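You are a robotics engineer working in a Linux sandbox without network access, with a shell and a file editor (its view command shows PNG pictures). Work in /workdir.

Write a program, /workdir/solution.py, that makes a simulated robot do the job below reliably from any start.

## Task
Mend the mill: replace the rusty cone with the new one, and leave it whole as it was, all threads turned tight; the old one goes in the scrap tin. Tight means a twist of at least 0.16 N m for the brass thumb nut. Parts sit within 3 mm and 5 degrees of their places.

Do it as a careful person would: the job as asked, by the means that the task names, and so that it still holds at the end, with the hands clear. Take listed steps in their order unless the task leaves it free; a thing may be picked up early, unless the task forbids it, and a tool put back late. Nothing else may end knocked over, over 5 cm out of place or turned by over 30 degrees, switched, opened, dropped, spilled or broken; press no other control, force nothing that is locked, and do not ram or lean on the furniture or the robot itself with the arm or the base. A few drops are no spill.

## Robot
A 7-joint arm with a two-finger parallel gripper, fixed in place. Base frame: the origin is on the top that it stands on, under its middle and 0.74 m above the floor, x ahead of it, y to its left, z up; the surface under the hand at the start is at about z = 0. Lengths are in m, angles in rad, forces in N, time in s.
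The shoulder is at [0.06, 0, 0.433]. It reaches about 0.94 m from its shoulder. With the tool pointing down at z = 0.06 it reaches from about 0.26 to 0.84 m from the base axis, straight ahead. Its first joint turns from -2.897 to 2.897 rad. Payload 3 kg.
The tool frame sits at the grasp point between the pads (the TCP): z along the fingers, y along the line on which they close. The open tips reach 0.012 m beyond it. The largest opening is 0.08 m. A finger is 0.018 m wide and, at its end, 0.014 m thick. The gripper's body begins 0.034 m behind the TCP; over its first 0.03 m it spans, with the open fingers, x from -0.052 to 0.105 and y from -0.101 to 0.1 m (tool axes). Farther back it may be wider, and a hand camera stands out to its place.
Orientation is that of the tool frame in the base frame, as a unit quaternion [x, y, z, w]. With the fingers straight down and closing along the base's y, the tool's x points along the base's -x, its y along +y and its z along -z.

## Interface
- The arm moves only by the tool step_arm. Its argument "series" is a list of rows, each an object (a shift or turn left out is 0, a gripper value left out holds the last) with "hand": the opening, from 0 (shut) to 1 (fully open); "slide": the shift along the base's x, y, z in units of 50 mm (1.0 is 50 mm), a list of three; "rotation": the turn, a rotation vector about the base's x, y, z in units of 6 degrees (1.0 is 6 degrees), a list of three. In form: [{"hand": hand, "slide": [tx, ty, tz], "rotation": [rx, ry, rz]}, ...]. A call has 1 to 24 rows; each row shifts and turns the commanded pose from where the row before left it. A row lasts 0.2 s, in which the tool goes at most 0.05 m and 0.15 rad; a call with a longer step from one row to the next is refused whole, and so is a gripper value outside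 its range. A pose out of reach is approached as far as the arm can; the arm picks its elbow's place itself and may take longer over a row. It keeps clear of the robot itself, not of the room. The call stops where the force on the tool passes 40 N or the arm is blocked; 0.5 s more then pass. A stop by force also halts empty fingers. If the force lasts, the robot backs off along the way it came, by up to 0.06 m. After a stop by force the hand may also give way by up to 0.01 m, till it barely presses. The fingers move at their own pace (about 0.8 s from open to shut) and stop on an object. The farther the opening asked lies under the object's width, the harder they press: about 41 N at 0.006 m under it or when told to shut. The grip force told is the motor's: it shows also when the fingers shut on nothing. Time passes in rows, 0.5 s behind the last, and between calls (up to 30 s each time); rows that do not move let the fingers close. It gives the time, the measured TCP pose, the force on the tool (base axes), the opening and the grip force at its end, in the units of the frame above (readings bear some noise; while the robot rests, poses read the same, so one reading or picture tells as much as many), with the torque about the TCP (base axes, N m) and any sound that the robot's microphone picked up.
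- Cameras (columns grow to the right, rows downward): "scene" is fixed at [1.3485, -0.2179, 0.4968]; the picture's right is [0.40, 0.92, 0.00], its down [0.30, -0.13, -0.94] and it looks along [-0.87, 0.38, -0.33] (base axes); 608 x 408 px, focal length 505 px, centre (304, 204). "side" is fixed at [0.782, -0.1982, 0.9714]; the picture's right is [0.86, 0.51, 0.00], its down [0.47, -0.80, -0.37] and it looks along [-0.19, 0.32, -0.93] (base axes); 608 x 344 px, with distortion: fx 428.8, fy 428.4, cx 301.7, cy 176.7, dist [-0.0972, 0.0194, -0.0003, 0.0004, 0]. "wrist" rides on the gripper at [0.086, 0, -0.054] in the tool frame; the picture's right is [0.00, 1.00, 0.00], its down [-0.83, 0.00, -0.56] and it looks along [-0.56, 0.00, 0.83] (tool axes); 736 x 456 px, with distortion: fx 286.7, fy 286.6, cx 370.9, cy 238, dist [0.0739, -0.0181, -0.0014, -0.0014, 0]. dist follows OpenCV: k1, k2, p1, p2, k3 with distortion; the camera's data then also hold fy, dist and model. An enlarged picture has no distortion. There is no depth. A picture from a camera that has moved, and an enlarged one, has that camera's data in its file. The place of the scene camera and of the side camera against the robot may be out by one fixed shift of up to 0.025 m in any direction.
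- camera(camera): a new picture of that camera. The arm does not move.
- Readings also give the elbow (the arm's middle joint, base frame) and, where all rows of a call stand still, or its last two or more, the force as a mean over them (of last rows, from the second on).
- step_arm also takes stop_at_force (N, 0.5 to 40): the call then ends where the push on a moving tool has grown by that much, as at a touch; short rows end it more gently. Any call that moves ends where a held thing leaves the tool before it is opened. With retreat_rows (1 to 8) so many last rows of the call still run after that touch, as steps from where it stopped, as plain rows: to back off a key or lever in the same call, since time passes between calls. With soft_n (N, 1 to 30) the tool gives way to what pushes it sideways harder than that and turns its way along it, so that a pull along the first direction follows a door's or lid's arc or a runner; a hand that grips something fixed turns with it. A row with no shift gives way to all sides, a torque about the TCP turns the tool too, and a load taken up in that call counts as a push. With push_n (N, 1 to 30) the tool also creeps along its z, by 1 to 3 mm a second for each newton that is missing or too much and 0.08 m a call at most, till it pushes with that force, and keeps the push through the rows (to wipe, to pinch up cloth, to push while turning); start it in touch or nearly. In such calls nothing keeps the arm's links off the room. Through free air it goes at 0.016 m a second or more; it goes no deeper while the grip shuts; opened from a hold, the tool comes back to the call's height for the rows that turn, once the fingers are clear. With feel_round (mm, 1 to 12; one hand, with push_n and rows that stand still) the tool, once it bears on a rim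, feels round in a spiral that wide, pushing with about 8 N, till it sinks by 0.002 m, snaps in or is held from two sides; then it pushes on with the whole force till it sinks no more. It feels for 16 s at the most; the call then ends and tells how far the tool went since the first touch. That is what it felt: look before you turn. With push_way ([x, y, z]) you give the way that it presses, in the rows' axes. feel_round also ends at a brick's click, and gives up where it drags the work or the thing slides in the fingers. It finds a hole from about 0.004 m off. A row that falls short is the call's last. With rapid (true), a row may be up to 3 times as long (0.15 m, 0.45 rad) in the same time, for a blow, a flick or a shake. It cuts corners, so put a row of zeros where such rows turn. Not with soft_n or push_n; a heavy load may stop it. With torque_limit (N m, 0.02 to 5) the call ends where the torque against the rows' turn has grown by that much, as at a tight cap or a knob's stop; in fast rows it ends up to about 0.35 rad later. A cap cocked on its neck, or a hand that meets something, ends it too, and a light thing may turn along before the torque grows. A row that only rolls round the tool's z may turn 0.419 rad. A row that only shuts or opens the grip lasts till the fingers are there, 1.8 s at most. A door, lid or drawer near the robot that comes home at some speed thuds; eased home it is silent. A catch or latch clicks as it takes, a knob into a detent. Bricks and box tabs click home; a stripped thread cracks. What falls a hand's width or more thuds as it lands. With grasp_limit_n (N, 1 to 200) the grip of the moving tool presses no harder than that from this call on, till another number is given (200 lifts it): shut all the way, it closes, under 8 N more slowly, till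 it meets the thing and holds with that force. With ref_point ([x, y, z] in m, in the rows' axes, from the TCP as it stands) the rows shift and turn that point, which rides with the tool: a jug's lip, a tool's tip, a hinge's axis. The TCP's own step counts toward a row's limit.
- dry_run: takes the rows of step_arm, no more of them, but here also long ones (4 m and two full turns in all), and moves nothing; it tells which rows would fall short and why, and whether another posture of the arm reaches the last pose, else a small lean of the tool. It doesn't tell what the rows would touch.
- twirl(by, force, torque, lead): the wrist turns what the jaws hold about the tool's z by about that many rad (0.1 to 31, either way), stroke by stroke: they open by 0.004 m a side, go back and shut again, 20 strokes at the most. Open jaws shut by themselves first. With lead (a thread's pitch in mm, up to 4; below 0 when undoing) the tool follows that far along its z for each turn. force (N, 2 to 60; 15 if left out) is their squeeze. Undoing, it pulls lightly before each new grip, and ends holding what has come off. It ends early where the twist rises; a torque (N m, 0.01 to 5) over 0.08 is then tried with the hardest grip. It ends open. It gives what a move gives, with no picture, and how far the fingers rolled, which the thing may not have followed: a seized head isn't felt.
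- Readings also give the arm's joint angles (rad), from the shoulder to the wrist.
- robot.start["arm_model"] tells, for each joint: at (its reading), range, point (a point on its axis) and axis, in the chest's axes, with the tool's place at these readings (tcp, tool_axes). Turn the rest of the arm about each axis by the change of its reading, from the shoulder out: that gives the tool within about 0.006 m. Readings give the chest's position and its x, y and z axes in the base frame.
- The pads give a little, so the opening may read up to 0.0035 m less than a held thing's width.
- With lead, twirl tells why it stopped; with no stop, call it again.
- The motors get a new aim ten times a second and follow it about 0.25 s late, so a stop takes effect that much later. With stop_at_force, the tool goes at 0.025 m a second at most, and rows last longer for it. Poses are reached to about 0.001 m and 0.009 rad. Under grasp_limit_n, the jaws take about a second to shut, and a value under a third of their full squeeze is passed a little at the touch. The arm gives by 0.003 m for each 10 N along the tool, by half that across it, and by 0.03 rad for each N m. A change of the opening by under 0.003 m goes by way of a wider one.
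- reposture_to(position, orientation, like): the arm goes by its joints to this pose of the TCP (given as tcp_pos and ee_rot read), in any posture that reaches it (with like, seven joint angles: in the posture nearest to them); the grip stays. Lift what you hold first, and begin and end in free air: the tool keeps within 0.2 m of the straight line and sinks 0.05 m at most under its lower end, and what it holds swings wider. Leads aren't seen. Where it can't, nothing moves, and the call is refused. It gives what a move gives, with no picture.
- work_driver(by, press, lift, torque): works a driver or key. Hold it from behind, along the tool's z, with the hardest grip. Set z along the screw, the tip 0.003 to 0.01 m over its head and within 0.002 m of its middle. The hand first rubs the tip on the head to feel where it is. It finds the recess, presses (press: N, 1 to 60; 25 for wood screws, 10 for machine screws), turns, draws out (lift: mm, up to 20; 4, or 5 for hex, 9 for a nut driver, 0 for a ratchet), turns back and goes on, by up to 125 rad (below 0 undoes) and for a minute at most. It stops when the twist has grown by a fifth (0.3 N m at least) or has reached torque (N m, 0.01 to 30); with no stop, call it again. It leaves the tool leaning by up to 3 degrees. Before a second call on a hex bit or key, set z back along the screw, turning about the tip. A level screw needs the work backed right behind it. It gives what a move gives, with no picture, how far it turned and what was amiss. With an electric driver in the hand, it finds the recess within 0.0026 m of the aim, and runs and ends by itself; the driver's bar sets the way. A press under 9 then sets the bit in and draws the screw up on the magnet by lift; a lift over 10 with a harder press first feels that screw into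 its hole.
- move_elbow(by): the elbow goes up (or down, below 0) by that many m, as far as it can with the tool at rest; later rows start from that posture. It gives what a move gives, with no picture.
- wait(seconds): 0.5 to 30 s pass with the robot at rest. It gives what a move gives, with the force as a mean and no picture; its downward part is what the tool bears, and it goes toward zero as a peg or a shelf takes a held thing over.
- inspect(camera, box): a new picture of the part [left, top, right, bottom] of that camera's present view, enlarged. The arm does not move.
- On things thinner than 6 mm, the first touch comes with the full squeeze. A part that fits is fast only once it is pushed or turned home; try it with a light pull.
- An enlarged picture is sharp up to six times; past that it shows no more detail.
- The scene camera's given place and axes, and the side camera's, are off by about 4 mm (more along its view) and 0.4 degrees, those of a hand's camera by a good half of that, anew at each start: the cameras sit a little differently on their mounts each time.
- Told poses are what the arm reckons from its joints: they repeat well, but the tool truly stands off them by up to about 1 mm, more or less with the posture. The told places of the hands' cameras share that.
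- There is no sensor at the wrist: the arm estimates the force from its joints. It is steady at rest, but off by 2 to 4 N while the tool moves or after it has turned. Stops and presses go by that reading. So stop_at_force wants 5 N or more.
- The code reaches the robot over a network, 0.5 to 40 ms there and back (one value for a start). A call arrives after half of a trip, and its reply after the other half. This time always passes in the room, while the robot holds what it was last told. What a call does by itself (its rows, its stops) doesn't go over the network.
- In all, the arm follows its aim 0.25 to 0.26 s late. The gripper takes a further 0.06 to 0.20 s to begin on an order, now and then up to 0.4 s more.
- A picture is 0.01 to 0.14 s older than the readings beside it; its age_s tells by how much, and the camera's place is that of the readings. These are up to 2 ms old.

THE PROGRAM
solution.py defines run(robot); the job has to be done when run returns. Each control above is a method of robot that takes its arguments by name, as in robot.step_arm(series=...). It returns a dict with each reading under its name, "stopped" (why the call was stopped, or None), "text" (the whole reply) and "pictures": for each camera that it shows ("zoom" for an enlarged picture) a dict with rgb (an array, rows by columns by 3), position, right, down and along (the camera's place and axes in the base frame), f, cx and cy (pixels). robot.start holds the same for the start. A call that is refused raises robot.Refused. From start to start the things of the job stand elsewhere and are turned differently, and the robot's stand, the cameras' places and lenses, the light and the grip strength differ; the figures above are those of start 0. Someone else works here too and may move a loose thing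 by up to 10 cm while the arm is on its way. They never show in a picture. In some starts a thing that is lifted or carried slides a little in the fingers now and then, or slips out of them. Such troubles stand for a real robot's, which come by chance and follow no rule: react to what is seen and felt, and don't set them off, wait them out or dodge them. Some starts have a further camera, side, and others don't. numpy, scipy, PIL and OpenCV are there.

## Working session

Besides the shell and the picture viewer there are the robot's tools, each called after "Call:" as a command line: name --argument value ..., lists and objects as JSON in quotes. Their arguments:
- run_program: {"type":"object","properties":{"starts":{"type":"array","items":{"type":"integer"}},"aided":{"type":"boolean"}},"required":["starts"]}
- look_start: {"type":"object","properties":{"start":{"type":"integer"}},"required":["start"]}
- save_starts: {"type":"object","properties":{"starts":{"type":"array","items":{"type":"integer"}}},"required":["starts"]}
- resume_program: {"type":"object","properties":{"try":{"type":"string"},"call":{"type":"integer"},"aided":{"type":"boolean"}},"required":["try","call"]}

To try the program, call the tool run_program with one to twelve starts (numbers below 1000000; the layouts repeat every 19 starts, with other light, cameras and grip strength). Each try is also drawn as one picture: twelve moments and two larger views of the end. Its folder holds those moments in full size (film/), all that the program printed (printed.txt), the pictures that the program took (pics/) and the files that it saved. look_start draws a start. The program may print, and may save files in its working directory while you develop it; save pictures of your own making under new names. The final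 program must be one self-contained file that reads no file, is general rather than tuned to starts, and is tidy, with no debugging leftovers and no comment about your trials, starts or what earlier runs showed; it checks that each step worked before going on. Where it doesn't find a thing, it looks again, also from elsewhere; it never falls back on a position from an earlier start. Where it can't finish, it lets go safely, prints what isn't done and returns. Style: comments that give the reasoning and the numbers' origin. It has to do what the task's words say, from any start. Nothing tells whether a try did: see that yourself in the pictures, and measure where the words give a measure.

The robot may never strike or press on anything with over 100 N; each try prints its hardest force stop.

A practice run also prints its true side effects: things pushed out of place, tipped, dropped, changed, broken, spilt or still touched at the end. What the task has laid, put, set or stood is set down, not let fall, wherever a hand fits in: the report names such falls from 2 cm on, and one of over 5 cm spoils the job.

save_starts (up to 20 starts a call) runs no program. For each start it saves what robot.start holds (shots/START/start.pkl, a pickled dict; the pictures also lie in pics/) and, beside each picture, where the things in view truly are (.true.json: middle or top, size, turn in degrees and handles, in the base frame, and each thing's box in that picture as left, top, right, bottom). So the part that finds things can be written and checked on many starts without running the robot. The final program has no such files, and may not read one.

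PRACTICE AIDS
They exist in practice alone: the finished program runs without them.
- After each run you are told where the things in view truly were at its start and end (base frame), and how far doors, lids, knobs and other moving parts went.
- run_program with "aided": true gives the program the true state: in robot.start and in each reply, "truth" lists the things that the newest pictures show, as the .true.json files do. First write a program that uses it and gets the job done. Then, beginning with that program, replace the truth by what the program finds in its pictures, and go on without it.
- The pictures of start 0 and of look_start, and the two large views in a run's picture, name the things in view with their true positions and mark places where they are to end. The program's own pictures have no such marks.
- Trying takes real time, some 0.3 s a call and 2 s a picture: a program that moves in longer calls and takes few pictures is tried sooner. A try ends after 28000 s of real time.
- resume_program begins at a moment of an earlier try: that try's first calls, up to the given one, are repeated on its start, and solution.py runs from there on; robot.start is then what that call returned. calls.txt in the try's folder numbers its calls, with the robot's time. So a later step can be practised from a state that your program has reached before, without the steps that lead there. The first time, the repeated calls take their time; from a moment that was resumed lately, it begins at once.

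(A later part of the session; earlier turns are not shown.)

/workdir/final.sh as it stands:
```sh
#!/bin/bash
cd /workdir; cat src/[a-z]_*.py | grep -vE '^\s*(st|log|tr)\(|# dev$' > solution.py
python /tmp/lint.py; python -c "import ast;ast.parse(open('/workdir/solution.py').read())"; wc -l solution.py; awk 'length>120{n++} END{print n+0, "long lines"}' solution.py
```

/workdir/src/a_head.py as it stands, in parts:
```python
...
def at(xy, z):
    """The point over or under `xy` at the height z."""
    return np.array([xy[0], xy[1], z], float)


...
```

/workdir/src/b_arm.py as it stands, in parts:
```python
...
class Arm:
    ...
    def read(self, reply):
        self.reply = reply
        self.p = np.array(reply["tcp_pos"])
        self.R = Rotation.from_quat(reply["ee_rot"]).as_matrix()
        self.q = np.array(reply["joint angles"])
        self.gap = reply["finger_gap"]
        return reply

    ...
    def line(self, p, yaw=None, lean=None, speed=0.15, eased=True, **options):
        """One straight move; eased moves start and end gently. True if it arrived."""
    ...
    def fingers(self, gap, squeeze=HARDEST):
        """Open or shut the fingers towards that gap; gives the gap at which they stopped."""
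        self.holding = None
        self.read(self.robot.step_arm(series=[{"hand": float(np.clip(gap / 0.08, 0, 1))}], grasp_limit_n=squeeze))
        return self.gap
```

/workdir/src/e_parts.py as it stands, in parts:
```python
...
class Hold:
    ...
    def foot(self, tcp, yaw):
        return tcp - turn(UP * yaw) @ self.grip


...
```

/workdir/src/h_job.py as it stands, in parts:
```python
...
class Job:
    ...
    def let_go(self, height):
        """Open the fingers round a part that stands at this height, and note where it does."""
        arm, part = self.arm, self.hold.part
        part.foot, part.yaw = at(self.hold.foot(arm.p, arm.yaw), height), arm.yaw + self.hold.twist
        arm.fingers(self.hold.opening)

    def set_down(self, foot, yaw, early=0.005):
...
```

Call:
run_program --starts '[7001,5307,5308,7010,7012]' --aided true

```text
start 7001: the program ran to its end; ended at 662 s after 389 calls; force stops 0; side effects: none; picture: runs/067_start7001/film.png
truly, at the start (base frame, m): new cone middle [0.689, 0.083, 0.045], turned 46.0 degrees; brass hopper middle [0.55, 0.12, 0.117], turned 0.0 degrees; hopper lid middle [0.55, 0.12, 0.146], turned 0.0 degrees; mill crank middle [0.585, 0.12, 0.176], turned 0.0 degrees; brass thumb nut middle [0.55, 0.12, 0.182], turned 0.0 degrees; scrap top [0.835, 0.056, 0.004], turned -71.0 degrees
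truly, at the end (base frame, m): new cone middle [0.55, 0.12, 0.128], turned 0.0 degrees; brass hopper middle [0.549, 0.12, 0.117], turned 1.0 degrees; hopper lid middle [0.55, 0.12, 0.146], turned 0.0 degrees; mill crank middle [0.585, 0.12, 0.176], turned 0.0 degrees; brass thumb nut middle [0.55, 0.12, 0.182], turned -179.0 degrees; rusty cone middle [0.809, 0.052, 0.049], turned -2.0 degrees; scrap top [0.835, 0.056, 0.004], turned -71.0 degrees; poppy mill leaflet middle [0.55, 0.369, 0.133], turned -14.0 degrees; scrap tin middle [0.835, 0.056, 0.015], turned -71.0 degrees
The mill is mended, its nut is tight, and the rusty cone is in the tin.

start 5307: the program ran to its end; ended at 681 s after 387 calls; force stops 0; side effects: none; picture: runs/067_start5307/film.png
truly, at the start (base frame, m): new cone middle [-0.01, -0.521, 0.045], turned -85.0 degrees; brass hopper middle [0.12, -0.35, 0.117], turned -90.0 degrees; hopper lid middle [0.12, -0.35, 0.146], turned -90.0 degrees; mill crank middle [0.12, -0.385, 0.176], turned -90.0 degrees; brass thumb nut middle [0.12, -0.35, 0.182], turned -90.0 degrees; scrap top [0.168, -0.705, 0.004], turned -59.0 degrees; poppy mill leaflet middle [0.466, -0.438, 0.133], turned -92.0 degrees
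truly, at the end (base frame, m): new cone middle [0.12, -0.35, 0.128], turned 180.0 degrees; brass hopper middle [0.12, -0.35, 0.117], turned -89.0 degrees; hopper lid middle [0.12, -0.35, 0.146], turned -90.0 degrees; mill crank middle [0.12, -0.385, 0.176], turned -90.0 degrees; brass thumb nut middle [0.12, -0.35, 0.182], turned -30.0 degrees; rusty cone middle [0.169, -0.702, 0.049], turned 85.0 degrees; scrap top [0.168, -0.705, 0.004], turned -59.0 degrees; poppy mill leaflet middle [0.466, -0.438, 0.133], turned -92.0 degrees
The mill is mended, its nut is tight, and the rusty cone is in the tin.

start 5308: the program ran to its end; ended at 686 s after 380 calls; force stops 0; side effects: none; picture: runs/067_start5308/film.png
truly, at the start (base frame, m): new cone middle [0.155, 0.497, 0.045], turned -72.0 degrees; brass hopper middle [0.233, 0.403, 0.117], turned 45.0 degrees; hopper lid middle [0.233, 0.403, 0.146], turned 45.0 degrees; mill crank middle [0.258, 0.428, 0.176], turned 45.0 degrees; brass thumb nut middle [0.233, 0.403, 0.182], turned 45.0 degrees; scrap top [0.367, 0.623, 0.004], turned 176.0 degrees; poppy mill leaflet middle [0.064, 0.68, 0.133], turned 48.0 degrees
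truly, at the end (base frame, m): new cone middle [0.233, 0.403, 0.128], turned -47.0 degrees; brass hopper middle [0.233, 0.403, 0.117], turned 45.0 degrees; hopper lid middle [0.233, 0.403, 0.146], turned 45.0 degrees; mill crank middle [0.258, 0.427, 0.176], turned 43.0 degrees; brass thumb nut middle [0.233, 0.403, 0.182], turned -136.0 degrees; rusty cone middle [0.369, 0.622, 0.049], turned -130.0 degrees; scrap top [0.367, 0.623, 0.004], turned 176.0 degrees; poppy mill leaflet middle [0.064, 0.68, 0.133], turned 48.0 degrees; scrap tin middle [0.367, 0.623, 0.015], turned 176.0 degrees
The mill is mended, its nut is tight, and the rusty cone is in the tin.

start 7010: the program ran to its end; ended at 734 s after 397 calls; force stops 0; side effects: none; picture: runs/067_start7010/film.png
truly, at the start (base frame, m): new cone middle [0.318, 0.576, 0.045], turned -136.0 degrees; brass hopper middle [0.269, 0.438, 0.117], turned 45.0 degrees; hopper lid middle [0.269, 0.438, 0.146], turned 45.0 degrees; mill crank middle [0.293, 0.463, 0.176], turned 45.0 degrees; brass thumb nut middle [0.269, 0.438, 0.182], turned 45.0 degrees; scrap top [0.48, 0.582, 0.004], turned 36.0 degrees
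truly, at the end (base frame, m): new cone middle [0.269, 0.439, 0.128], turned -135.0 degrees; brass hopper middle [0.269, 0.439, 0.117], turned 46.0 degrees; hopper lid middle [0.269, 0.439, 0.146], turned 46.0 degrees; mill crank middle [0.293, 0.464, 0.176], turned 45.0 degrees; brass thumb nut middle [0.269, 0.438, 0.182], turned 105.0 degrees; rusty cone middle [0.483, 0.581, 0.049], turned -69.0 degrees; scrap top [0.48, 0.582, 0.004], turned 36.0 degrees; poppy mill leaflet middle [0.148, 0.626, 0.133], turned 52.0 degrees; scrap tin middle [0.48, 0.582, 0.015], turned 36.0 degrees
The mill is mended, its nut is tight, and the rusty cone is in the tin.

start 7012: the program ran to its end; ended at 724 s after 417 calls; force stops 0; side effects: none; picture: runs/067_start7012/film.png
truly, at the start (base frame, m): new cone middle [0.686, 0.104, 0.045], turned 143.0 degrees; brass hopper middle [0.5, 0.12, 0.117], turned 0.0 degrees; hopper lid middle [0.5, 0.12, 0.146], turned 0.0 degrees; mill crank middle [0.535, 0.12, 0.176], turned 0.0 degrees; brass thumb nut middle [0.5, 0.12, 0.182], turned 0.0 degrees; scrap top [0.748, 0.241, 0.004], turned 4.0 degrees; poppy mill leaflet middle [0.383, 0.38, 0.133], turned 8.0 degrees
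truly, at the end (base frame, m): new cone middle [0.5, 0.12, 0.128], turned 90.0 degrees; brass hopper middle [0.5, 0.12, 0.117], turned 1.0 degrees; hopper lid middle [0.5, 0.12, 0.146], turned 0.0 degrees; mill crank middle [0.535, 0.12, 0.176], turned 0.0 degrees; brass thumb nut middle [0.5, 0.12, 0.182], turned 179.0 degrees; rusty cone middle [0.748, 0.239, 0.049], turned -63.0 degrees; scrap top [0.748, 0.241, 0.004], turned 4.0 degrees; poppy mill leaflet middle [0.383, 0.38, 0.133], turned 8.0 degrees; scrap tin middle [0.748, 0.241, 0.015], turned 4.0 degrees
the hopper slipped out of the fingers
looking for the hopper
The mill is mended, its nut is tight, and the rusty cone is in the tin.
```

```bash
cd /workdir && python - <<'E'
import difflib
def load(r):
    L=[l.split() for l in open(r+'/calls.txt') if l[0].isdigit()]
    t=[0]+[float(l[1]) for l in L]
    return [(int(l[0]),l[3],round(b-a,1),b) for l,a,b in zip(L,t,t[1:])]
A,B=load('runs/066_start7001'),load('runs/067_start7001')
ka=[(a[1],round(a[2]/0.6)) for a in A]; kb=[(b[1],round(b[2]/0.6)) for b in B]
for op,i,j,k,l in difflib.SequenceMatcher(None,ka,kb,autojunk=False).get_opcodes():
    if op!='equal' and not (j-i==l-k and all(abs(a[2]-b[2])<0.35 for a,b in zip(A[i:j],B[k:l]))): print(op,'A',A[i][0] if i<len(A) else '', A[min(i,len(A)-1)][3],[(a[1][:4],a[2]) for a in A[i:j]],'| B',B[min(k,len(B)-1)][3],[(b[1][:4],b[2]) for b in B[k:l]])
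E
grep -vE "^   (#|TRUE)" runs/067_start7001/log.txt | grep -E " t [0-9]" | cut -c1-60,100-200 | awk '{print}' | grep -E "^(pick|set_down|mount|unscrew|screw_on|survey)" | sed -E 's/->.*t ([0-9.]+) real.*/ \1/' | tr '\n' ';'
```

```text
replace A 50 69.3 [('step', 2.7), ('step', 0.9)] | B 69.9 [('step', 3.4), ('step', 1.9)]
insert A 70 100.0 [] | B 101.2 [('step', 0.7)]
replace A 71 103.5 [('step', 3.5), ('step', 1.7)] | B 105.0 [('step', 2.7), ('step', 0.9)]
replace A 77 113.8 [('step', 3.4), ('step', 2.2)] | B 113.9 [('step', 2.7), ('step', 0.9)]
insert A 90 136.8 [] | B 135.3 [('step', 0.7), ('step', 0.8)]
replace A 108 174.3 [('step', 1.3)] | B 173.8 [('step', 0.7), ('step', 0.7), ('step', 0.7), ('step', 1.8)]
replace A 121 201.8 [('step', 1.6), ('step', 2.6)] | B 204.4 [('step', 0.7), ('step', 0.8), ('step', 1.0), ('step', 2.7)]
delete A 135 230.8 [('step', 0.7), ('step', 0.7), ('step', 0.7)] | B 235.9 []
delete A 153 264.4 [('step', 0.7), ('step', 0.7), ('step', 0.7)] | B 267.5 []
delete A 179 304.6 [('step', 0.7), ('step', 0.7), ('step', 0.7), ('step', 0.7)] | B 305.3 []
delete A 199 344.3 [('step', 3.4), ('step', 2.5), ('step', 3.5), ('step', 0.7), ('step', 1.7), ('insp', 0.0), ('step', 2.3), ('insp', 0.0), ('step', 2.3), ('insp', 0.0), ('step', 8.6), ('step', 1.1), ('insp', 0.0), ('step', 2.7), ('insp', 0.0), ('step', 4.5), ('insp', 0.0), ('step', 10.2), ('step', 5.3), ('step', 1.9), ('step', 2.5), ('step', 0.7), ('step', 2.1), ('insp', 0.0), ('step', 1.4), ('insp', 0.0)] | B 339.2 []
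insert A 227 402.8 [] | B 342.9 [('step', 0.7), ('step', 0.7)]
replace A 229 408.7 [('step', 2.7), ('step', 0.7)] | B 349.9 [('step', 2.3)]
replace A 235 425.3 [('step', 3.9), ('step', 2.2)] | B 365.9 [('step', 4.0), ('step', 1.8)]
insert A 249 446.0 [] | B 385.4 [('step', 0.7), ('step', 0.7), ('step', 0.8), ('step', 0.7)]
insert A 253 457.5 [] | B 396.0 [('step', 0.7), ('step', 0.7)]
replace A 254 460.3 [('step', 2.8)] | B 405.8 [('step', 3.8)]
delete A 256 463.6 [('step', 2.0), ('step', 2.1)] | B 408.8 []
delete A 281 499.8 [('step', 0.7)] | B 443.8 []
replace A 283 504.3 [('step', 1.6)] | B 444.9 [('step', 1.1)]
insert A 287 511.3 [] | B 451.9 [('step', 0.7), ('step', 0.7), ('step', 0.7)]
delete A 310 547.6 [('step', 0.7), ('step', 0.7), ('step', 0.7), ('step', 0.7)] | B 490.9 []
delete A 338 592.4 [('step', 0.7)] | B 533.5 []
insert A 343 601.5 [] | B 541.3 [('step', 0.7)]
delete A 362 633.0 [('step', 1.3), ('step', 3.5), ('step', 0.9), ('step', 2.7), ('step', 0.7)] | B 572.9 []
delete A 372 650.9 [('step', 0.7)] | B 582.0 []
insert A 384 669.5 [] | B 601.2 [('step', 2.7), ('step', 0.7), ('step', 1.5), ('step', 3.5), ('step', 0.9), ('step', 2.7), ('step', 0.7), ('step', 0.7), ('step', 1.3), ('step', 3.5), ('step', 0.9)]
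replace A 396 690.5 [('step', 1.4)] | B 640.7 [('step', 1.8)]
survey  47.6;unscrew   142.7;set_down     159.0;pick crank   177.0;set_down     193.1;pick lid   206.2;set_down     221.7;pick hopper   235.9;set_down     251.4;pick rusty cone   267.5;set_down    287.4;pick new cone   299.7;mount  327.2;pick hopper   344.5;mount  370.4;pick lid   389.2;mount  430.0;pick crank   444.9;mount  478.3;pick nut   490.9;screw_on  633.5;
```

View /workdir/runs/066_start7001/film.png

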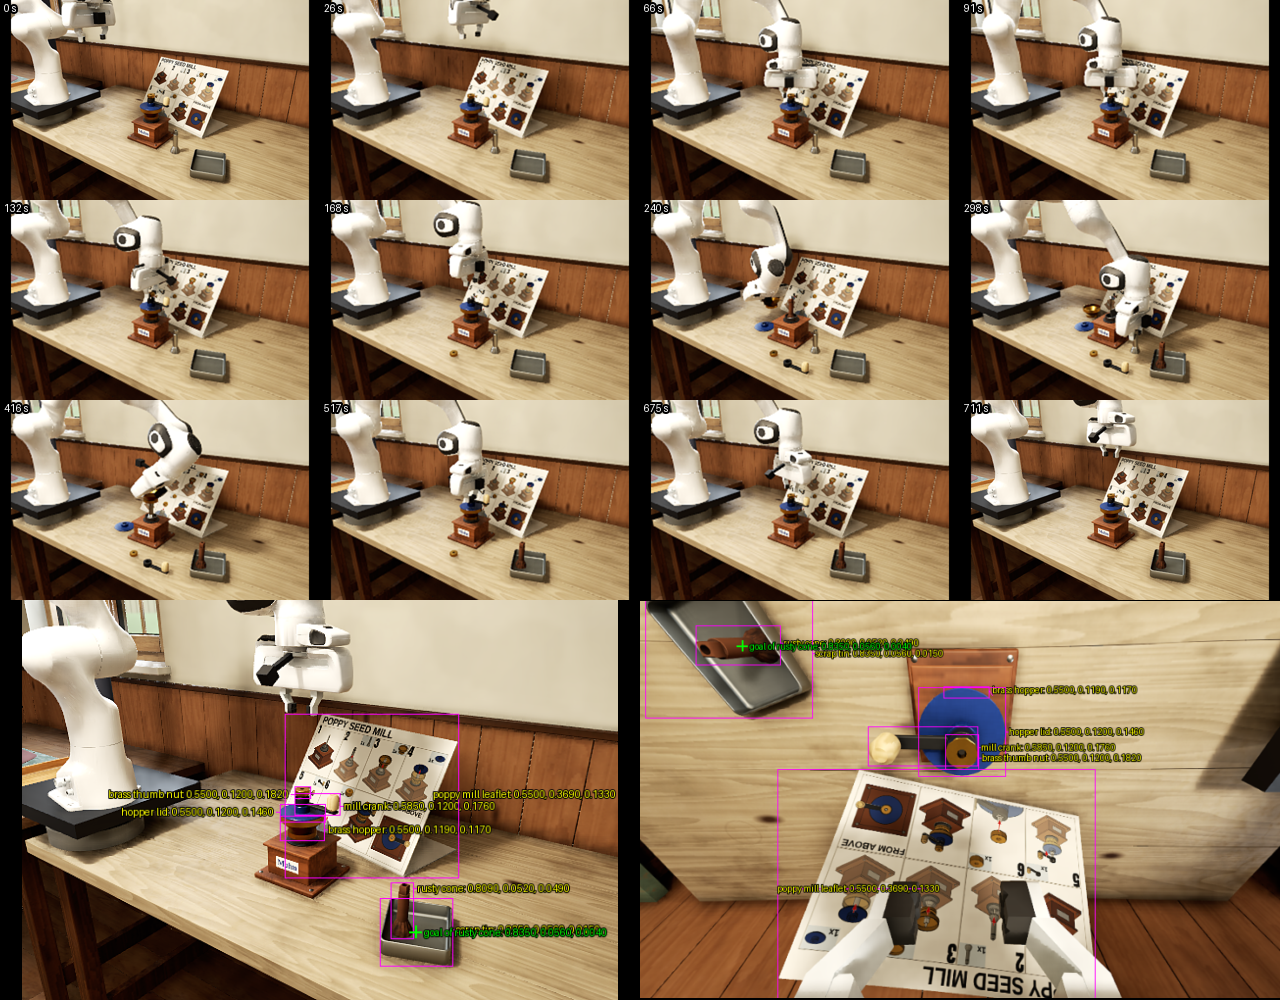

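```bash
cd /workdir && python - <<'E'
def load(r):
    L=[l.split() for l in open(r+'/calls.txt') if l[0].isdigit()]
    t=[0]+[float(l[1]) for l in L]
    return [(int(l[0]),l[3],round(b-a,1),b) for l,a,b in zip(L,t,t[1:])]
for r,n in (('runs/066_start7001',100),('runs/063_start5317',0),('runs/062_start5308',100),('runs/062_start5307',100),('runs/067_start7001',100)):
    if n: A=load(r); print(r,' '.join('%s%s'%('[%d]'%a[0] if a[0]%10==0 else '',a[2]) for a in A[-n:]))
E
head -3 runs/066_start7001/calls.txt; cat > solution.py <<'E'
def run(robot):
    s = robot.start
    print(s["clock"], s["tcp_pos"], s["ft_force"], s["finger_gap"], s["stopped"])
E
```

```text
runs/066_start7001 [310]0.7 0.7 0.7 0.7 1.1 3.6 5.3 0.7 0.9 0.7 [320]2.7 1.6 1.2 1.0 1.0 2.1 0.8 1.3 3.5 0.9 [330]2.7 0.7 1.3 3.5 1.3 2.7 0.7 0.7 0.7 1.3 [340]3.5 0.9 2.7 0.7 0.7 1.3 3.6 1.1 2.7 0.7 [350]1.3 3.5 0.9 2.7 0.7 0.7 1.3 3.5 1.4 2.7 [360]0.7 0.7 1.3 3.5 0.9 2.7 0.7 0.7 1.4 3.5 [370]1.1 2.7 0.7 0.7 1.3 3.5 0.9 2.7 0.7 0.7 [380]0.7 1.5 3.5 1.1 1.3 5.3 1.9 1.1 4.3 1.3 [390]0.7 0.9 1.3 1.1 0.9 0.8 1.4 0.7 0.7 1.1 [400]0.9 0.9 1.3 4.3 0.9 4.6 1.2 0.8 0.9 2.5
runs/062_start5308 3.6 5.3 1.1 1.4 0.7 0.9 2.7 2.0 [290]1.2 1.2 0.9 2.3 0.7 1.5 3.5 0.9 2.7 0.8 [300]1.5 3.5 1.3 2.7 0.7 0.8 0.7 1.5 3.5 0.9 [310]2.7 0.7 1.5 3.7 0.9 2.7 0.7 0.7 1.5 3.5 [320]1.0 2.8 0.7 0.7 1.5 3.5 0.9 2.7 0.7 0.8 [330]1.3 3.5 1.3 2.7 0.7 0.7 1.6 3.5 0.9 2.7 [340]0.7 0.7 1.5 3.5 1.0 2.7 0.7 1.5 3.5 1.4 [350]2.7 0.8 0.7 1.5 3.5 0.9 1.3 5.3 1.7 1.0 [360]4.3 1.1 0.8 0.9 1.5 1.1 1.1 2.0 1.1 0.9 [370]0.7 0.9 1.9 1.0 1.3 4.3 1.1 4.6 1.1 0.8 [380]0.9 2.5
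runs/062_start5307 1.5 [410]3.5 5.4 3.3 1.0 2.7 1.7 1.2 1.0 0.9 2.8 [420]0.7 1.5 3.6 0.9 2.7 0.8 1.5 3.5 1.0 2.7 [430]0.7 0.8 0.7 1.6 3.5 1.3 2.8 0.7 1.6 3.5 [440]1.3 2.8 0.7 0.8 1.5 3.6 1.4 2.7 0.8 0.7 [450]0.8 1.9 3.5 1.8 2.9 0.7 1.5 3.6 1.7 2.8 [460]0.7 0.8 1.5 3.7 1.0 2.7 0.8 0.7 0.7 1.6 [470]3.5 0.9 2.8 0.7 1.5 3.6 0.9 2.7 0.8 0.7 [480]1.3 3.6 0.9 1.3 5.5 2.1 1.2 4.2 1.0 0.8 [490]0.9 1.4 1.1 1.1 0.9 0.9 0.8 0.7 0.9 0.9 [500]1.1 1.4 4.1 1.1 4.5 1.0 0.7 0.9 2.6
runs/067_start7001 [290]3.5 5.3 0.7 0.9 0.7 2.7 2.0 1.2 1.0 1.0 [300]2.1 0.8 1.3 3.5 0.9 2.7 0.7 1.3 3.6 1.3 [310]2.7 0.7 0.7 1.3 3.5 0.9 2.7 0.7 0.7 0.8 [320]1.2 3.6 1.1 2.7 0.7 1.3 3.5 0.9 2.7 0.7 [330]0.7 1.3 3.5 1.4 2.7 0.7 0.7 0.7 1.3 3.5 [340]0.9 2.7 0.7 1.4 3.5 1.1 2.7 0.7 0.7 0.7 [350]1.3 3.5 0.9 2.7 0.7 1.5 3.5 0.9 2.7 0.7 [360]0.7 1.3 3.5 0.9 1.3 5.3 1.9 0.9 4.6 1.2 [370]0.7 1.1 1.3 1.1 1.1 0.8 1.8 0.7 0.7 1.1 [380]0.8 1.1 1.3 4.3 1.1 4.7 1.1 0.8 0.9 2.5
1 0.0 s camera
2 0.8 s step_arm
3 2.5 s step_arm
```

Call:
resume_program --try "066_start7001" --call 312

```text
start 7001: the program ran to its end; ended at 549 s after 0 calls; force stops 1, the hardest at 40 N; side effects: none; picture: runs/068_start7001/film.png
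truly, at the start (base frame, m): new cone middle [0.689, 0.083, 0.045], turned 46.0 degrees; brass hopper middle [0.55, 0.12, 0.117], turned 0.0 degrees; hopper lid middle [0.55, 0.12, 0.146], turned 0.0 degrees; mill crank middle [0.585, 0.12, 0.176], turned 0.0 degrees; brass thumb nut middle [0.55, 0.12, 0.182], turned 0.0 degrees; scrap top [0.835, 0.056, 0.004], turned -71.0 degrees
truly, at the end (base frame, m): new cone middle [0.55, 0.12, 0.128], turned 0.0 degrees; brass hopper middle [0.55, 0.119, 0.117], turned 1.0 degrees; hopper lid middle [0.55, 0.12, 0.146], turned 0.0 degrees; mill crank middle [0.585, 0.12, 0.176], turned 0.0 degrees; brass thumb nut middle [0.58, -0.03, 0.008], turned -59.0 degrees; rusty cone middle [0.809, 0.052, 0.049], turned -2.0 degrees; scrap top [0.835, 0.056, 0.004], turned -71.0 degrees; scrap tin middle [0.835, 0.056, 0.015], turned -71.0 degrees; poppy mill leaflet middle [0.55, 0.369, 0.133], turned -14.0 degrees
549.0 [0.5799, -0.0294, 0.0145] [1.0, -0.2, 1.3] 0.0452 None
```

Call:
resume_program --try "066_start7001" --call 95

```text
start 7001: the program ran to its end; ended at 145 s after 0 calls; force stops 0; side effects: pm nut is still touched; picture: runs/069_start7001/film.png
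truly, at the start (base frame, m): new cone middle [0.689, 0.083, 0.045], turned 46.0 degrees; brass hopper middle [0.55, 0.12, 0.117], turned 0.0 degrees; hopper lid middle [0.55, 0.12, 0.146], turned 0.0 degrees; mill crank middle [0.585, 0.12, 0.176], turned 0.0 degrees; brass thumb nut middle [0.55, 0.12, 0.182], turned 0.0 degrees; scrap top [0.835, 0.056, 0.004], turned -71.0 degrees
truly, at the end (base frame, m): new cone middle [0.689, 0.083, 0.045], turned 46.0 degrees; brass hopper middle [0.55, 0.12, 0.117], turned 0.0 degrees; hopper lid middle [0.55, 0.12, 0.146], turned 0.0 degrees; mill crank middle [0.585, 0.12, 0.176], turned 0.0 degrees; brass thumb nut middle [0.55, 0.12, 0.239], turned 1.0 degrees; rusty cone middle [0.55, 0.12, 0.128], turned 0.0 degrees; scrap top [0.835, 0.056, 0.004], turned -71.0 degrees; poppy mill leaflet middle [0.55, 0.369, 0.133], turned -14.0 degrees; scrap tin middle [0.835, 0.056, 0.015], turned -71.0 degrees
144.8 [0.55, 0.1205, 0.2461] [0.3, 0.0, -2.4] 0.0286 None
```

```bash
cd /workdir && python - <<'E'
def load(r):
    L=[l.split() for l in open(r+'/calls.txt') if l[0].isdigit()]
    t=[0]+[float(l[1]) for l in L]
    return [(int(l[0]),l[3],round(b-a,1),b) for l,a,b in zip(L,t,t[1:])]
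for r in ('runs/066_start7001','runs/067_start7001'):
    A=load(r); print(r,' '.join('%s%s%s'%('[%d]'%a[0] if a[0]%10==0 else '',a[2],'' if a[1]=='step_arm' else a[1][0]) for a in A[38:312]))
E
```

```text
runs/066_start7001 0.0i [40]2.2 4.3 1.1 4.8 1.1 0.8 0.9 1.9 1.1 0.9 [50]2.7 0.9 2.7 0.7 1.1 2.7 0.9 2.7 0.7 1.1 [60]2.7 0.9 2.7 0.7 1.1 2.7 0.9 2.8 0.7 0.8 [70]1.2 3.5 1.7 2.7 0.7 0.7 1.1 3.4 2.2 2.7 [80]0.7 1.1 2.8 1.5 2.7 0.7 1.3 2.8 1.1 2.8 [90]0.6 1.2 2.7 0.9 1.2 2.0 3.1 1.9 2.1 4.9 [100]1.2 0.9 3.6 5.3 0.7 0.7 0.9 2.9 1.3 2.3 [110]1.9 1.9 2.1 5.2 1.2 0.9 3.5 1.9 1.0 1.0 [120]3.0 1.6 2.6 1.9 1.7 2.3 4.3 1.1 1.3 3.4 [130]1.9 2.5 1.1 1.3 2.9 0.7 0.7 0.7 0.9 3.0 [140]2.4 1.7 2.3 4.3 1.0 0.9 4.1 2.5 2.2 0.9 [150]1.7 2.9 0.7 0.7 0.7 0.7 1.5 2.4 2.5 0.0i [160]0.8 1.7 1.5 5.4 2.8 1.6 0.9 2.8 1.5 0.7 [170]1.3 0.0i 1.3 0.0i 0.7 2.9 1.0 3.3 1.5 0.7 [180]0.7 0.7 0.7 0.7 5.4 5.3 5.3 2.3 1.9 1.1 [190]0.9 2.3 2.2 2.5 0.9 2.1 0.0i 1.3 0.0i 3.4 [200]2.5 3.5 0.7 1.7 0.0i 2.3 0.0i 2.3 0.0i 8.6 [210]1.1 0.0i 2.7 0.0i 4.5 0.0i 10.2 5.3 1.9 2.5 [220]0.7 2.1 0.0i 1.4 0.0i 0.7 2.9 0.9 3.2 2.7 [230]0.7 0.7 0.7 5.3 5.3 3.9 2.2 1.3 1.3 1.9 [240]2.5 1.9 1.1 1.9 0.0i 1.4 0.0i 0.7 2.9 1.6 [250]3.4 1.9 0.9 5.3 2.8 1.3 2.0 2.1 1.3 0.9 [260]1.1 4.4 1.0 4.5 1.3 0.7 0.7 1.1 0.9 0.9 [270]1.5 1.2 0.9 1.5 4.3 1.1 1.9 0.0i 1.4 0.0i [280]0.8 0.7 2.9 1.6 3.5 1.9 0.9 0.7 5.3 0.9 [290]1.9 1.2 0.9 1.6 0.0i 0.7 4.3 1.1 4.5 1.3 [300]0.7 1.3 1.9 1.1 1.9 0.0i 1.4 0.0i 0.7 2.9 [310]0.7 0.7 0.7
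runs/067_start7001 0.0i [40]2.2 4.3 1.1 4.6 1.2 0.7 0.9 1.9 1.1 0.9 [50]3.4 1.9 2.7 0.7 1.1 2.7 1.1 2.7 0.7 1.1 [60]2.7 0.9 2.7 0.7 1.1 2.7 0.9 2.7 0.8 0.7 [70]0.7 1.1 2.7 0.9 2.8 0.7 0.7 1.1 2.7 0.9 [80]2.8 0.7 1.3 2.7 1.1 2.7 0.7 1.3 2.7 1.1 [90]2.7 0.7 0.8 0.7 1.1 2.7 0.9 1.2 2.0 3.1 [100]1.9 2.1 5.1 1.2 0.9 3.6 5.3 0.7 0.7 0.9 [110]2.9 0.7 0.7 0.7 1.8 2.3 2.0 1.9 2.1 5.6 [120]1.3 0.9 3.5 1.9 1.2 1.1 2.9 0.7 0.8 1.0 [130]2.7 1.9 1.7 2.3 4.4 1.2 1.3 3.4 1.9 2.5 [140]1.1 1.3 2.9 1.1 2.8 2.3 1.8 2.3 4.2 1.2 [150]0.9 4.2 2.5 2.1 0.9 1.7 2.9 0.7 1.1 2.4 [160]2.5 0.0i 0.9 1.7 1.5 5.3 2.7 1.5 1.4 2.7 [170]1.5 0.7 1.3 0.0i 1.4 0.0i 0.7 2.9 1.1 3.4 [180]1.5 0.7 5.3 5.3 5.3 2.3 1.7 1.1 0.9 2.3 [190]2.1 2.5 1.0 2.1 0.0i 1.3 0.0i 0.7 3.0 0.7 [200]0.7 0.9 3.1 2.3 0.7 0.7 5.3 5.3 4.0 1.8 [210]1.2 1.5 1.9 2.5 1.9 1.1 1.9 0.0i 1.4 0.0i [220]0.7 2.9 0.7 0.7 0.8 0.7 1.6 3.3 1.9 0.9 [230]0.7 0.7 5.3 3.8 1.5 1.5 0.9 1.1 4.3 1.1 [240]4.6 1.2 0.7 0.7 1.1 0.9 0.9 1.5 1.1 1.1 [250]1.5 4.3 0.9 1.9 0.0i 1.5 0.0i 0.7 3.0 1.1 [260]3.5 1.9 0.9 0.7 0.7 0.7 0.7 5.3 0.9 1.8 [270]1.3 0.9 1.5 0.0i 0.7 4.3 1.1 4.6 1.2 0.7 [280]1.3 2.2 1.1 1.9 0.0i 1.3 0.0i 0.8 2.9 1.1 [290]3.5 5.3 0.7 0.9 0.7 2.7 2.0 1.2 1.0 1.0 [300]2.1 0.8 1.3 3.5 0.9 2.7 0.7 1.3 3.6 1.3 [310]2.7 0.7 0.7
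```

Call:
resume_program --try "066_start7001" --call 253

```text
start 7001: the program ran to its end; ended at 458 s after 0 calls; force stops 1, the hardest at 40 N; side effects: pm lid is still touched; picture: runs/070_start7001/film.png
truly, at the start (base frame, m): new cone middle [0.689, 0.083, 0.045], turned 46.0 degrees; brass hopper middle [0.55, 0.12, 0.117], turned 0.0 degrees; hopper lid middle [0.55, 0.12, 0.146], turned 0.0 degrees; mill crank middle [0.585, 0.12, 0.176], turned 0.0 degrees; brass thumb nut middle [0.55, 0.12, 0.182], turned 0.0 degrees; scrap top [0.835, 0.056, 0.004], turned -71.0 degrees
truly, at the end (base frame, m): new cone middle [0.55, 0.12, 0.128], turned 46.0 degrees; brass hopper middle [0.55, 0.119, 0.117], turned 1.0 degrees; hopper lid middle [0.55, 0.12, 0.173], turned 0.0 degrees; mill crank middle [0.689, -0.045, 0.019], turned 0.0 degrees; brass thumb nut middle [0.58, -0.03, 0.008], turned -59.0 degrees; rusty cone middle [0.809, 0.052, 0.049], turned -2.0 degrees; scrap top [0.835, 0.056, 0.004], turned -71.0 degrees; poppy mill leaflet middle [0.55, 0.369, 0.133], turned -14.0 degrees; scrap tin middle [0.835, 0.056, 0.015], turned -71.0 degrees
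457.5 [0.5504, 0.1203, 0.1855] [-1.6, 1.8, 0.0] 0.0292 None
```

Call:
resume_program --try "066_start7001" --call 186

```text
start 7001: the program ran to its end; ended at 323 s after 0 calls; force stops 1, the hardest at 40 N; side effects: pm cone is still touched; picture: runs/071_start7001/film.png
truly, at the start (base frame, m): new cone middle [0.689, 0.083, 0.045], turned 46.0 degrees; brass hopper middle [0.55, 0.12, 0.117], turned 0.0 degrees; hopper lid middle [0.55, 0.12, 0.146], turned 0.0 degrees; mill crank middle [0.585, 0.12, 0.176], turned 0.0 degrees; brass thumb nut middle [0.55, 0.12, 0.182], turned 0.0 degrees; scrap top [0.835, 0.056, 0.004], turned -71.0 degrees
truly, at the end (base frame, m): new cone middle [0.55, 0.12, 0.146], turned 46.0 degrees; brass hopper middle [0.34, 0.24, 0.024], turned -30.0 degrees; hopper lid middle [0.4, 0.12, 0.012], turned -30.0 degrees; mill crank middle [0.689, -0.045, 0.019], turned 0.0 degrees; brass thumb nut middle [0.58, -0.03, 0.008], turned -59.0 degrees; rusty cone middle [0.809, 0.052, 0.049], turned -2.0 degrees; scrap top [0.835, 0.056, 0.004], turned -71.0 degrees; poppy mill leaflet middle [0.55, 0.369, 0.133], turned -14.0 degrees; scrap tin middle [0.835, 0.056, 0.015], turned -71.0 degrees
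323.4 [0.5497, 0.1198, 0.1757] [1.6, 0.1, -1.5] 0.0187 None
```

Call:
resume_program --try "066_start7001" --call 139

```text
start 7001: the program ran to its end; ended at 236 s after 0 calls; force stops 1, the hardest at 40 N; side effects: pm hopper is still touched; picture: runs/072_start7001/film.png
truly, at the start (base frame, m): new cone middle [0.689, 0.083, 0.045], turned 46.0 degrees; brass hopper middle [0.55, 0.12, 0.117], turned 0.0 degrees; hopper lid middle [0.55, 0.12, 0.146], turned 0.0 degrees; mill crank middle [0.585, 0.12, 0.176], turned 0.0 degrees; brass thumb nut middle [0.55, 0.12, 0.182], turned 0.0 degrees; scrap top [0.835, 0.056, 0.004], turned -71.0 degrees
truly, at the end (base frame, m): new cone middle [0.689, 0.083, 0.045], turned 46.0 degrees; brass hopper middle [0.55, 0.119, 0.229], turned 0.0 degrees; hopper lid middle [0.4, 0.12, 0.012], turned -30.0 degrees; mill crank middle [0.689, -0.045, 0.019], turned 0.0 degrees; brass thumb nut middle [0.58, -0.03, 0.008], turned -59.0 degrees; rusty cone middle [0.55, 0.12, 0.128], turned 0.0 degrees; scrap top [0.835, 0.056, 0.004], turned -71.0 degrees; poppy mill leaflet middle [0.55, 0.369, 0.133], turned -14.0 degrees; scrap tin middle [0.835, 0.056, 0.015], turned -71.0 degrees
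236.1 [0.552, 0.0777, 0.2524] [-2.8, -0.2, -2.4] 0.0041 None
```

Call:
resume_program --try "066_start7001" --call 122

```text
start 7001: the program ran to its end; ended at 204 s after 0 calls; force stops 1, the hardest at 40 N; side effects: pm lid is still touched; picture: runs/073_start7001/film.png
truly, at the start (base frame, m): new cone middle [0.689, 0.083, 0.045], turned 46.0 degrees; brass hopper middle [0.55, 0.12, 0.117], turned 0.0 degrees; hopper lid middle [0.55, 0.12, 0.146], turned 0.0 degrees; mill crank middle [0.585, 0.12, 0.176], turned 0.0 degrees; brass thumb nut middle [0.55, 0.12, 0.182], turned 0.0 degrees; scrap top [0.835, 0.056, 0.004], turned -71.0 degrees
truly, at the end (base frame, m): new cone middle [0.689, 0.083, 0.045], turned 46.0 degrees; brass hopper middle [0.55, 0.12, 0.117], turned 0.0 degrees; hopper lid middle [0.55, 0.12, 0.233], turned 0.0 degrees; mill crank middle [0.689, -0.045, 0.019], turned 0.0 degrees; brass thumb nut middle [0.58, -0.03, 0.008], turned -59.0 degrees; rusty cone middle [0.55, 0.12, 0.128], turned 0.0 degrees; scrap top [0.835, 0.056, 0.004], turned -71.0 degrees; poppy mill leaflet middle [0.55, 0.369, 0.133], turned -14.0 degrees; scrap tin middle [0.835, 0.056, 0.015], turned -71.0 degrees
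204.4 [0.5499, 0.1202, 0.2456] [-0.6, 0.0, -2.0] 0.0292 None
```

Call:
resume_program --try "066_start7001" --call 121

```text
start 7001: the program ran to its end; ended at 202 s after 0 calls; force stops 1, the hardest at 40 N; side effects: pm lid is still touched; picture: runs/074_start7001/film.png
truly, at the start (base frame, m): new cone middle [0.689, 0.083, 0.045], turned 46.0 degrees; brass hopper middle [0.55, 0.12, 0.117], turned 0.0 degrees; hopper lid middle [0.55, 0.12, 0.146], turned 0.0 degrees; mill crank middle [0.585, 0.12, 0.176], turned 0.0 degrees; brass thumb nut middle [0.55, 0.12, 0.182], turned 0.0 degrees; scrap top [0.835, 0.056, 0.004], turned -71.0 degrees
truly, at the end (base frame, m): new cone middle [0.689, 0.083, 0.045], turned 46.0 degrees; brass hopper middle [0.55, 0.12, 0.117], turned 0.0 degrees; hopper lid middle [0.55, 0.12, 0.146], turned 0.0 degrees; mill crank middle [0.689, -0.045, 0.019], turned 0.0 degrees; brass thumb nut middle [0.58, -0.03, 0.008], turned -59.0 degrees; rusty cone middle [0.55, 0.12, 0.128], turned 0.0 degrees; scrap top [0.835, 0.056, 0.004], turned -71.0 degrees; poppy mill leaflet middle [0.55, 0.369, 0.133], turned -14.0 degrees; scrap tin middle [0.835, 0.056, 0.015], turned -71.0 degrees
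201.8 [0.5502, 0.1202, 0.1581] [-1.0, -1.1, 4.2] 0.0292 None
```

Call:
resume_program --try "066_start7001" --call 108

```text
start 7001: the program ran to its end; ended at 174 s after 0 calls; force stops 0; side effects: pm crank is still touched; picture: runs/075_start7001/film.png
truly, at the start (base frame, m): new cone middle [0.689, 0.083, 0.045], turned 46.0 degrees; brass hopper middle [0.55, 0.12, 0.117], turned 0.0 degrees; hopper lid middle [0.55, 0.12, 0.146], turned 0.0 degrees; mill crank middle [0.585, 0.12, 0.176], turned 0.0 degrees; brass thumb nut middle [0.55, 0.12, 0.182], turned 0.0 degrees; scrap top [0.835, 0.056, 0.004], turned -71.0 degrees
truly, at the end (base frame, m): new cone middle [0.689, 0.083, 0.045], turned 46.0 degrees; brass hopper middle [0.55, 0.12, 0.117], turned 0.0 degrees; hopper lid middle [0.55, 0.12, 0.146], turned 0.0 degrees; mill crank middle [0.585, 0.12, 0.176], turned 0.0 degrees; brass thumb nut middle [0.58, -0.03, 0.008], turned -59.0 degrees; rusty cone middle [0.55, 0.12, 0.128], turned 0.0 degrees; scrap top [0.835, 0.056, 0.004], turned -71.0 degrees; poppy mill leaflet middle [0.55, 0.369, 0.133], turned -14.0 degrees; scrap tin middle [0.835, 0.056, 0.015], turned -71.0 degrees
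174.3 [0.5505, 0.1202, 0.1707] [-0.2, 1.3, -0.8] 0.0292 None
```

```bash
cd /workdir && cat solution.py && ls runs | tail -3
```

```text
def run(robot):
    s = robot.start
    print(s["clock"], s["tcp_pos"], s["ft_force"], s["finger_gap"], s["stopped"])
073_start7001
074_start7001
075_start7001
```

Call:
resume_program --try "066_start7001" --call 120

```text
start 7001: the program ran to its end; ended at 200 s after 0 calls; force stops 1, the hardest at 40 N; side effects: none; picture: runs/076_start7001/film.png
truly, at the start (base frame, m): new cone middle [0.689, 0.083, 0.045], turned 46.0 degrees; brass hopper middle [0.55, 0.12, 0.117], turned 0.0 degrees; hopper lid middle [0.55, 0.12, 0.146], turned 0.0 degrees; mill crank middle [0.585, 0.12, 0.176], turned 0.0 degrees; brass thumb nut middle [0.55, 0.12, 0.182], turned 0.0 degrees; scrap top [0.835, 0.056, 0.004], turned -71.0 degrees
truly, at the end (base frame, m): new cone middle [0.689, 0.083, 0.045], turned 46.0 degrees; brass hopper middle [0.55, 0.12, 0.117], turned 0.0 degrees; hopper lid middle [0.55, 0.12, 0.146], turned 0.0 degrees; mill crank middle [0.689, -0.045, 0.019], turned 0.0 degrees; brass thumb nut middle [0.58, -0.03, 0.008], turned -59.0 degrees; rusty cone middle [0.55, 0.12, 0.128], turned 0.0 degrees; scrap top [0.835, 0.056, 0.004], turned -71.0 degrees; poppy mill leaflet middle [0.55, 0.369, 0.133], turned -14.0 degrees; scrap tin middle [0.835, 0.056, 0.015], turned -71.0 degrees
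200.2 [0.5499, 0.1201, 0.157] [0.5, -1.9, 0.7] 0.0479 None
```

Call:
resume_program --try "066_start7001" --call 113

```text
start 7001: the program ran to its end; ended at 188 s after 0 calls; force stops 0; side effects: pm crank is still touched; picture: runs/077_start7001/film.png
truly, at the start (base frame, m): new cone middle [0.689, 0.083, 0.045], turned 46.0 degrees; brass hopper middle [0.55, 0.12, 0.117], turned 0.0 degrees; hopper lid middle [0.55, 0.12, 0.146], turned 0.0 degrees; mill crank middle [0.585, 0.12, 0.176], turned 0.0 degrees; brass thumb nut middle [0.55, 0.12, 0.182], turned 0.0 degrees; scrap top [0.835, 0.056, 0.004], turned -71.0 degrees
truly, at the end (base frame, m): new cone middle [0.689, 0.083, 0.045], turned 46.0 degrees; hopper lid middle [0.55, 0.12, 0.146], turned 0.0 degrees; mill crank middle [0.69, -0.045, 0.019], turned 0.0 degrees; brass thumb nut middle [0.58, -0.03, 0.008], turned -59.0 degrees; scrap top [0.835, 0.056, 0.004], turned -71.0 degrees; scrap tin middle [0.835, 0.056, 0.015], turned -71.0 degrees; poppy mill leaflet middle [0.55, 0.369, 0.133], turned -14.0 degrees
187.7 [0.6558, -0.0451, 0.0127] [-0.9, 2.1, 2.5] 0.0292 stopped in row 24: the force on the tool changed by as much as was asked; the commanded pose now lies on the row's line, as far along as the tool got
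```

Call:
resume_program --try "066_start7001" --call 114

```text
start 7001: the program ran to its end; ended at 189 s after 0 calls; force stops 0; side effects: pm crank is still touched; picture: runs/078_start7001/film.png
truly, at the start (base frame, m): new cone middle [0.689, 0.083, 0.045], turned 46.0 degrees; brass hopper middle [0.55, 0.12, 0.117], turned 0.0 degrees; hopper lid middle [0.55, 0.12, 0.146], turned 0.0 degrees; mill crank middle [0.585, 0.12, 0.176], turned 0.0 degrees; brass thumb nut middle [0.55, 0.12, 0.182], turned 0.0 degrees; scrap top [0.835, 0.056, 0.004], turned -71.0 degrees
truly, at the end (base frame, m): new cone middle [0.689, 0.083, 0.045], turned 46.0 degrees; hopper lid middle [0.55, 0.12, 0.146], turned 0.0 degrees; mill crank middle [0.69, -0.045, 0.019], turned 0.0 degrees; brass thumb nut middle [0.58, -0.03, 0.008], turned -59.0 degrees; scrap top [0.835, 0.056, 0.004], turned -71.0 degrees; scrap tin middle [0.835, 0.056, 0.015], turned -71.0 degrees; poppy mill leaflet middle [0.55, 0.369, 0.133], turned -14.0 degrees
188.9 [0.6555, -0.0447, 0.0127] [2.1, -0.4, -0.4] 0.0292 stopped in row 4: the force on the tool changed by as much as was asked; the commanded pose now lies on the row's line, as far along as the tool got
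```

Call:
resume_program --try "066_start7001" --call 115

```text
start 7001: the program ran to its end; ended at 190 s after 0 calls; force stops 1, the hardest at 40 N; side effects: none; picture: runs/079_start7001/film.png
truly, at the start (base frame, m): new cone middle [0.689, 0.083, 0.045], turned 46.0 degrees; brass hopper middle [0.55, 0.12, 0.117], turned 0.0 degrees; hopper lid middle [0.55, 0.12, 0.146], turned 0.0 degrees; mill crank middle [0.585, 0.12, 0.176], turned 0.0 degrees; brass thumb nut middle [0.55, 0.12, 0.182], turned 0.0 degrees; scrap top [0.835, 0.056, 0.004], turned -71.0 degrees
truly, at the end (base frame, m): new cone middle [0.689, 0.083, 0.045], turned 46.0 degrees; hopper lid middle [0.55, 0.12, 0.146], turned 0.0 degrees; mill crank middle [0.689, -0.045, 0.019], turned 0.0 degrees; brass thumb nut middle [0.58, -0.03, 0.008], turned -59.0 degrees; scrap top [0.835, 0.056, 0.004], turned -71.0 degrees; scrap tin middle [0.835, 0.056, 0.015], turned -71.0 degrees; poppy mill leaflet middle [0.55, 0.369, 0.133], turned -14.0 degrees
189.8 [0.6547, -0.0448, 0.013] [-0.2, -2.0, -1.6] 0.0388 stopped in row 1: the force on the tool passed its limit at 40 N (the readings are from after the stop); the commanded pose is now the measured one
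```

Call:
resume_program --try "066_start7001" --call 119

```text
start 7001: the program ran to its end; ended at 197 s after 0 calls; force stops 1, the hardest at 40 N; side effects: none; picture: runs/080_start7001/film.png
truly, at the start (base frame, m): new cone middle [0.689, 0.083, 0.045], turned 46.0 degrees; brass hopper middle [0.55, 0.12, 0.117], turned 0.0 degrees; hopper lid middle [0.55, 0.12, 0.146], turned 0.0 degrees; mill crank middle [0.585, 0.12, 0.176], turned 0.0 degrees; brass thumb nut middle [0.55, 0.12, 0.182], turned 0.0 degrees; scrap top [0.835, 0.056, 0.004], turned -71.0 degrees
truly, at the end (base frame, m): new cone middle [0.689, 0.083, 0.045], turned 46.0 degrees; brass hopper middle [0.55, 0.12, 0.117], turned 0.0 degrees; hopper lid middle [0.55, 0.12, 0.146], turned 0.0 degrees; mill crank middle [0.689, -0.045, 0.019], turned 0.0 degrees; brass thumb nut middle [0.58, -0.03, 0.008], turned -59.0 degrees; rusty cone middle [0.55, 0.12, 0.128], turned 0.0 degrees; scrap top [0.835, 0.056, 0.004], turned -71.0 degrees; poppy mill leaflet middle [0.55, 0.369, 0.133], turned -14.0 degrees; scrap tin middle [0.835, 0.056, 0.015], turned -71.0 degrees
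197.2 [0.55, 0.1201, 0.1924] [1.1, -0.3, -0.7] 0.0479 None
```

```bash
cd /workdir && python - <<'E'
def edit(p,*pairs):
    s=open(p).read()
    for a,b in pairs:
        assert s.count(a)==1,(s.count(a),a); s=s.replace(a,b)
    open(p,'w').write(s)
edit('src/h_job.py',("""        part.foot, part.yaw = at(self.hold.foot(arm.p, arm.yaw), height), arm.yaw + self.hold.twist
        arm.fingers(self.hold.opening)
""","""        # The touch overshoots by 1 mm, which can put the tips on the ground; they would scrape on it as they open.
        arm.line(at(arm.aim, arm.p[2] + 0.001), speed=0.01)
        part.foot, part.yaw = at(self.hold.foot(arm.p, arm.yaw), height), arm.yaw + self.hold.twist
        arm.fingers(self.hold.opening)
"""))
E
./final.sh && cp solution.py bak/final4.py && rm -rf bak/src11 && cp -r src bak/src11 && rm -rf runs/06[89]_* runs/07?_* runs/080_* && df -h . | tail -1
```

```text
unused top ['run']
unused methods []
unread attrs set()
unused local posed {'eye'}
UNDEFINED top angle
UNDEFINED top x
UNDEFINED top y
UNDEFINED top z
1839 solution.py
0 long lines
/dev/vda        252G   12G   71G  14% /
```

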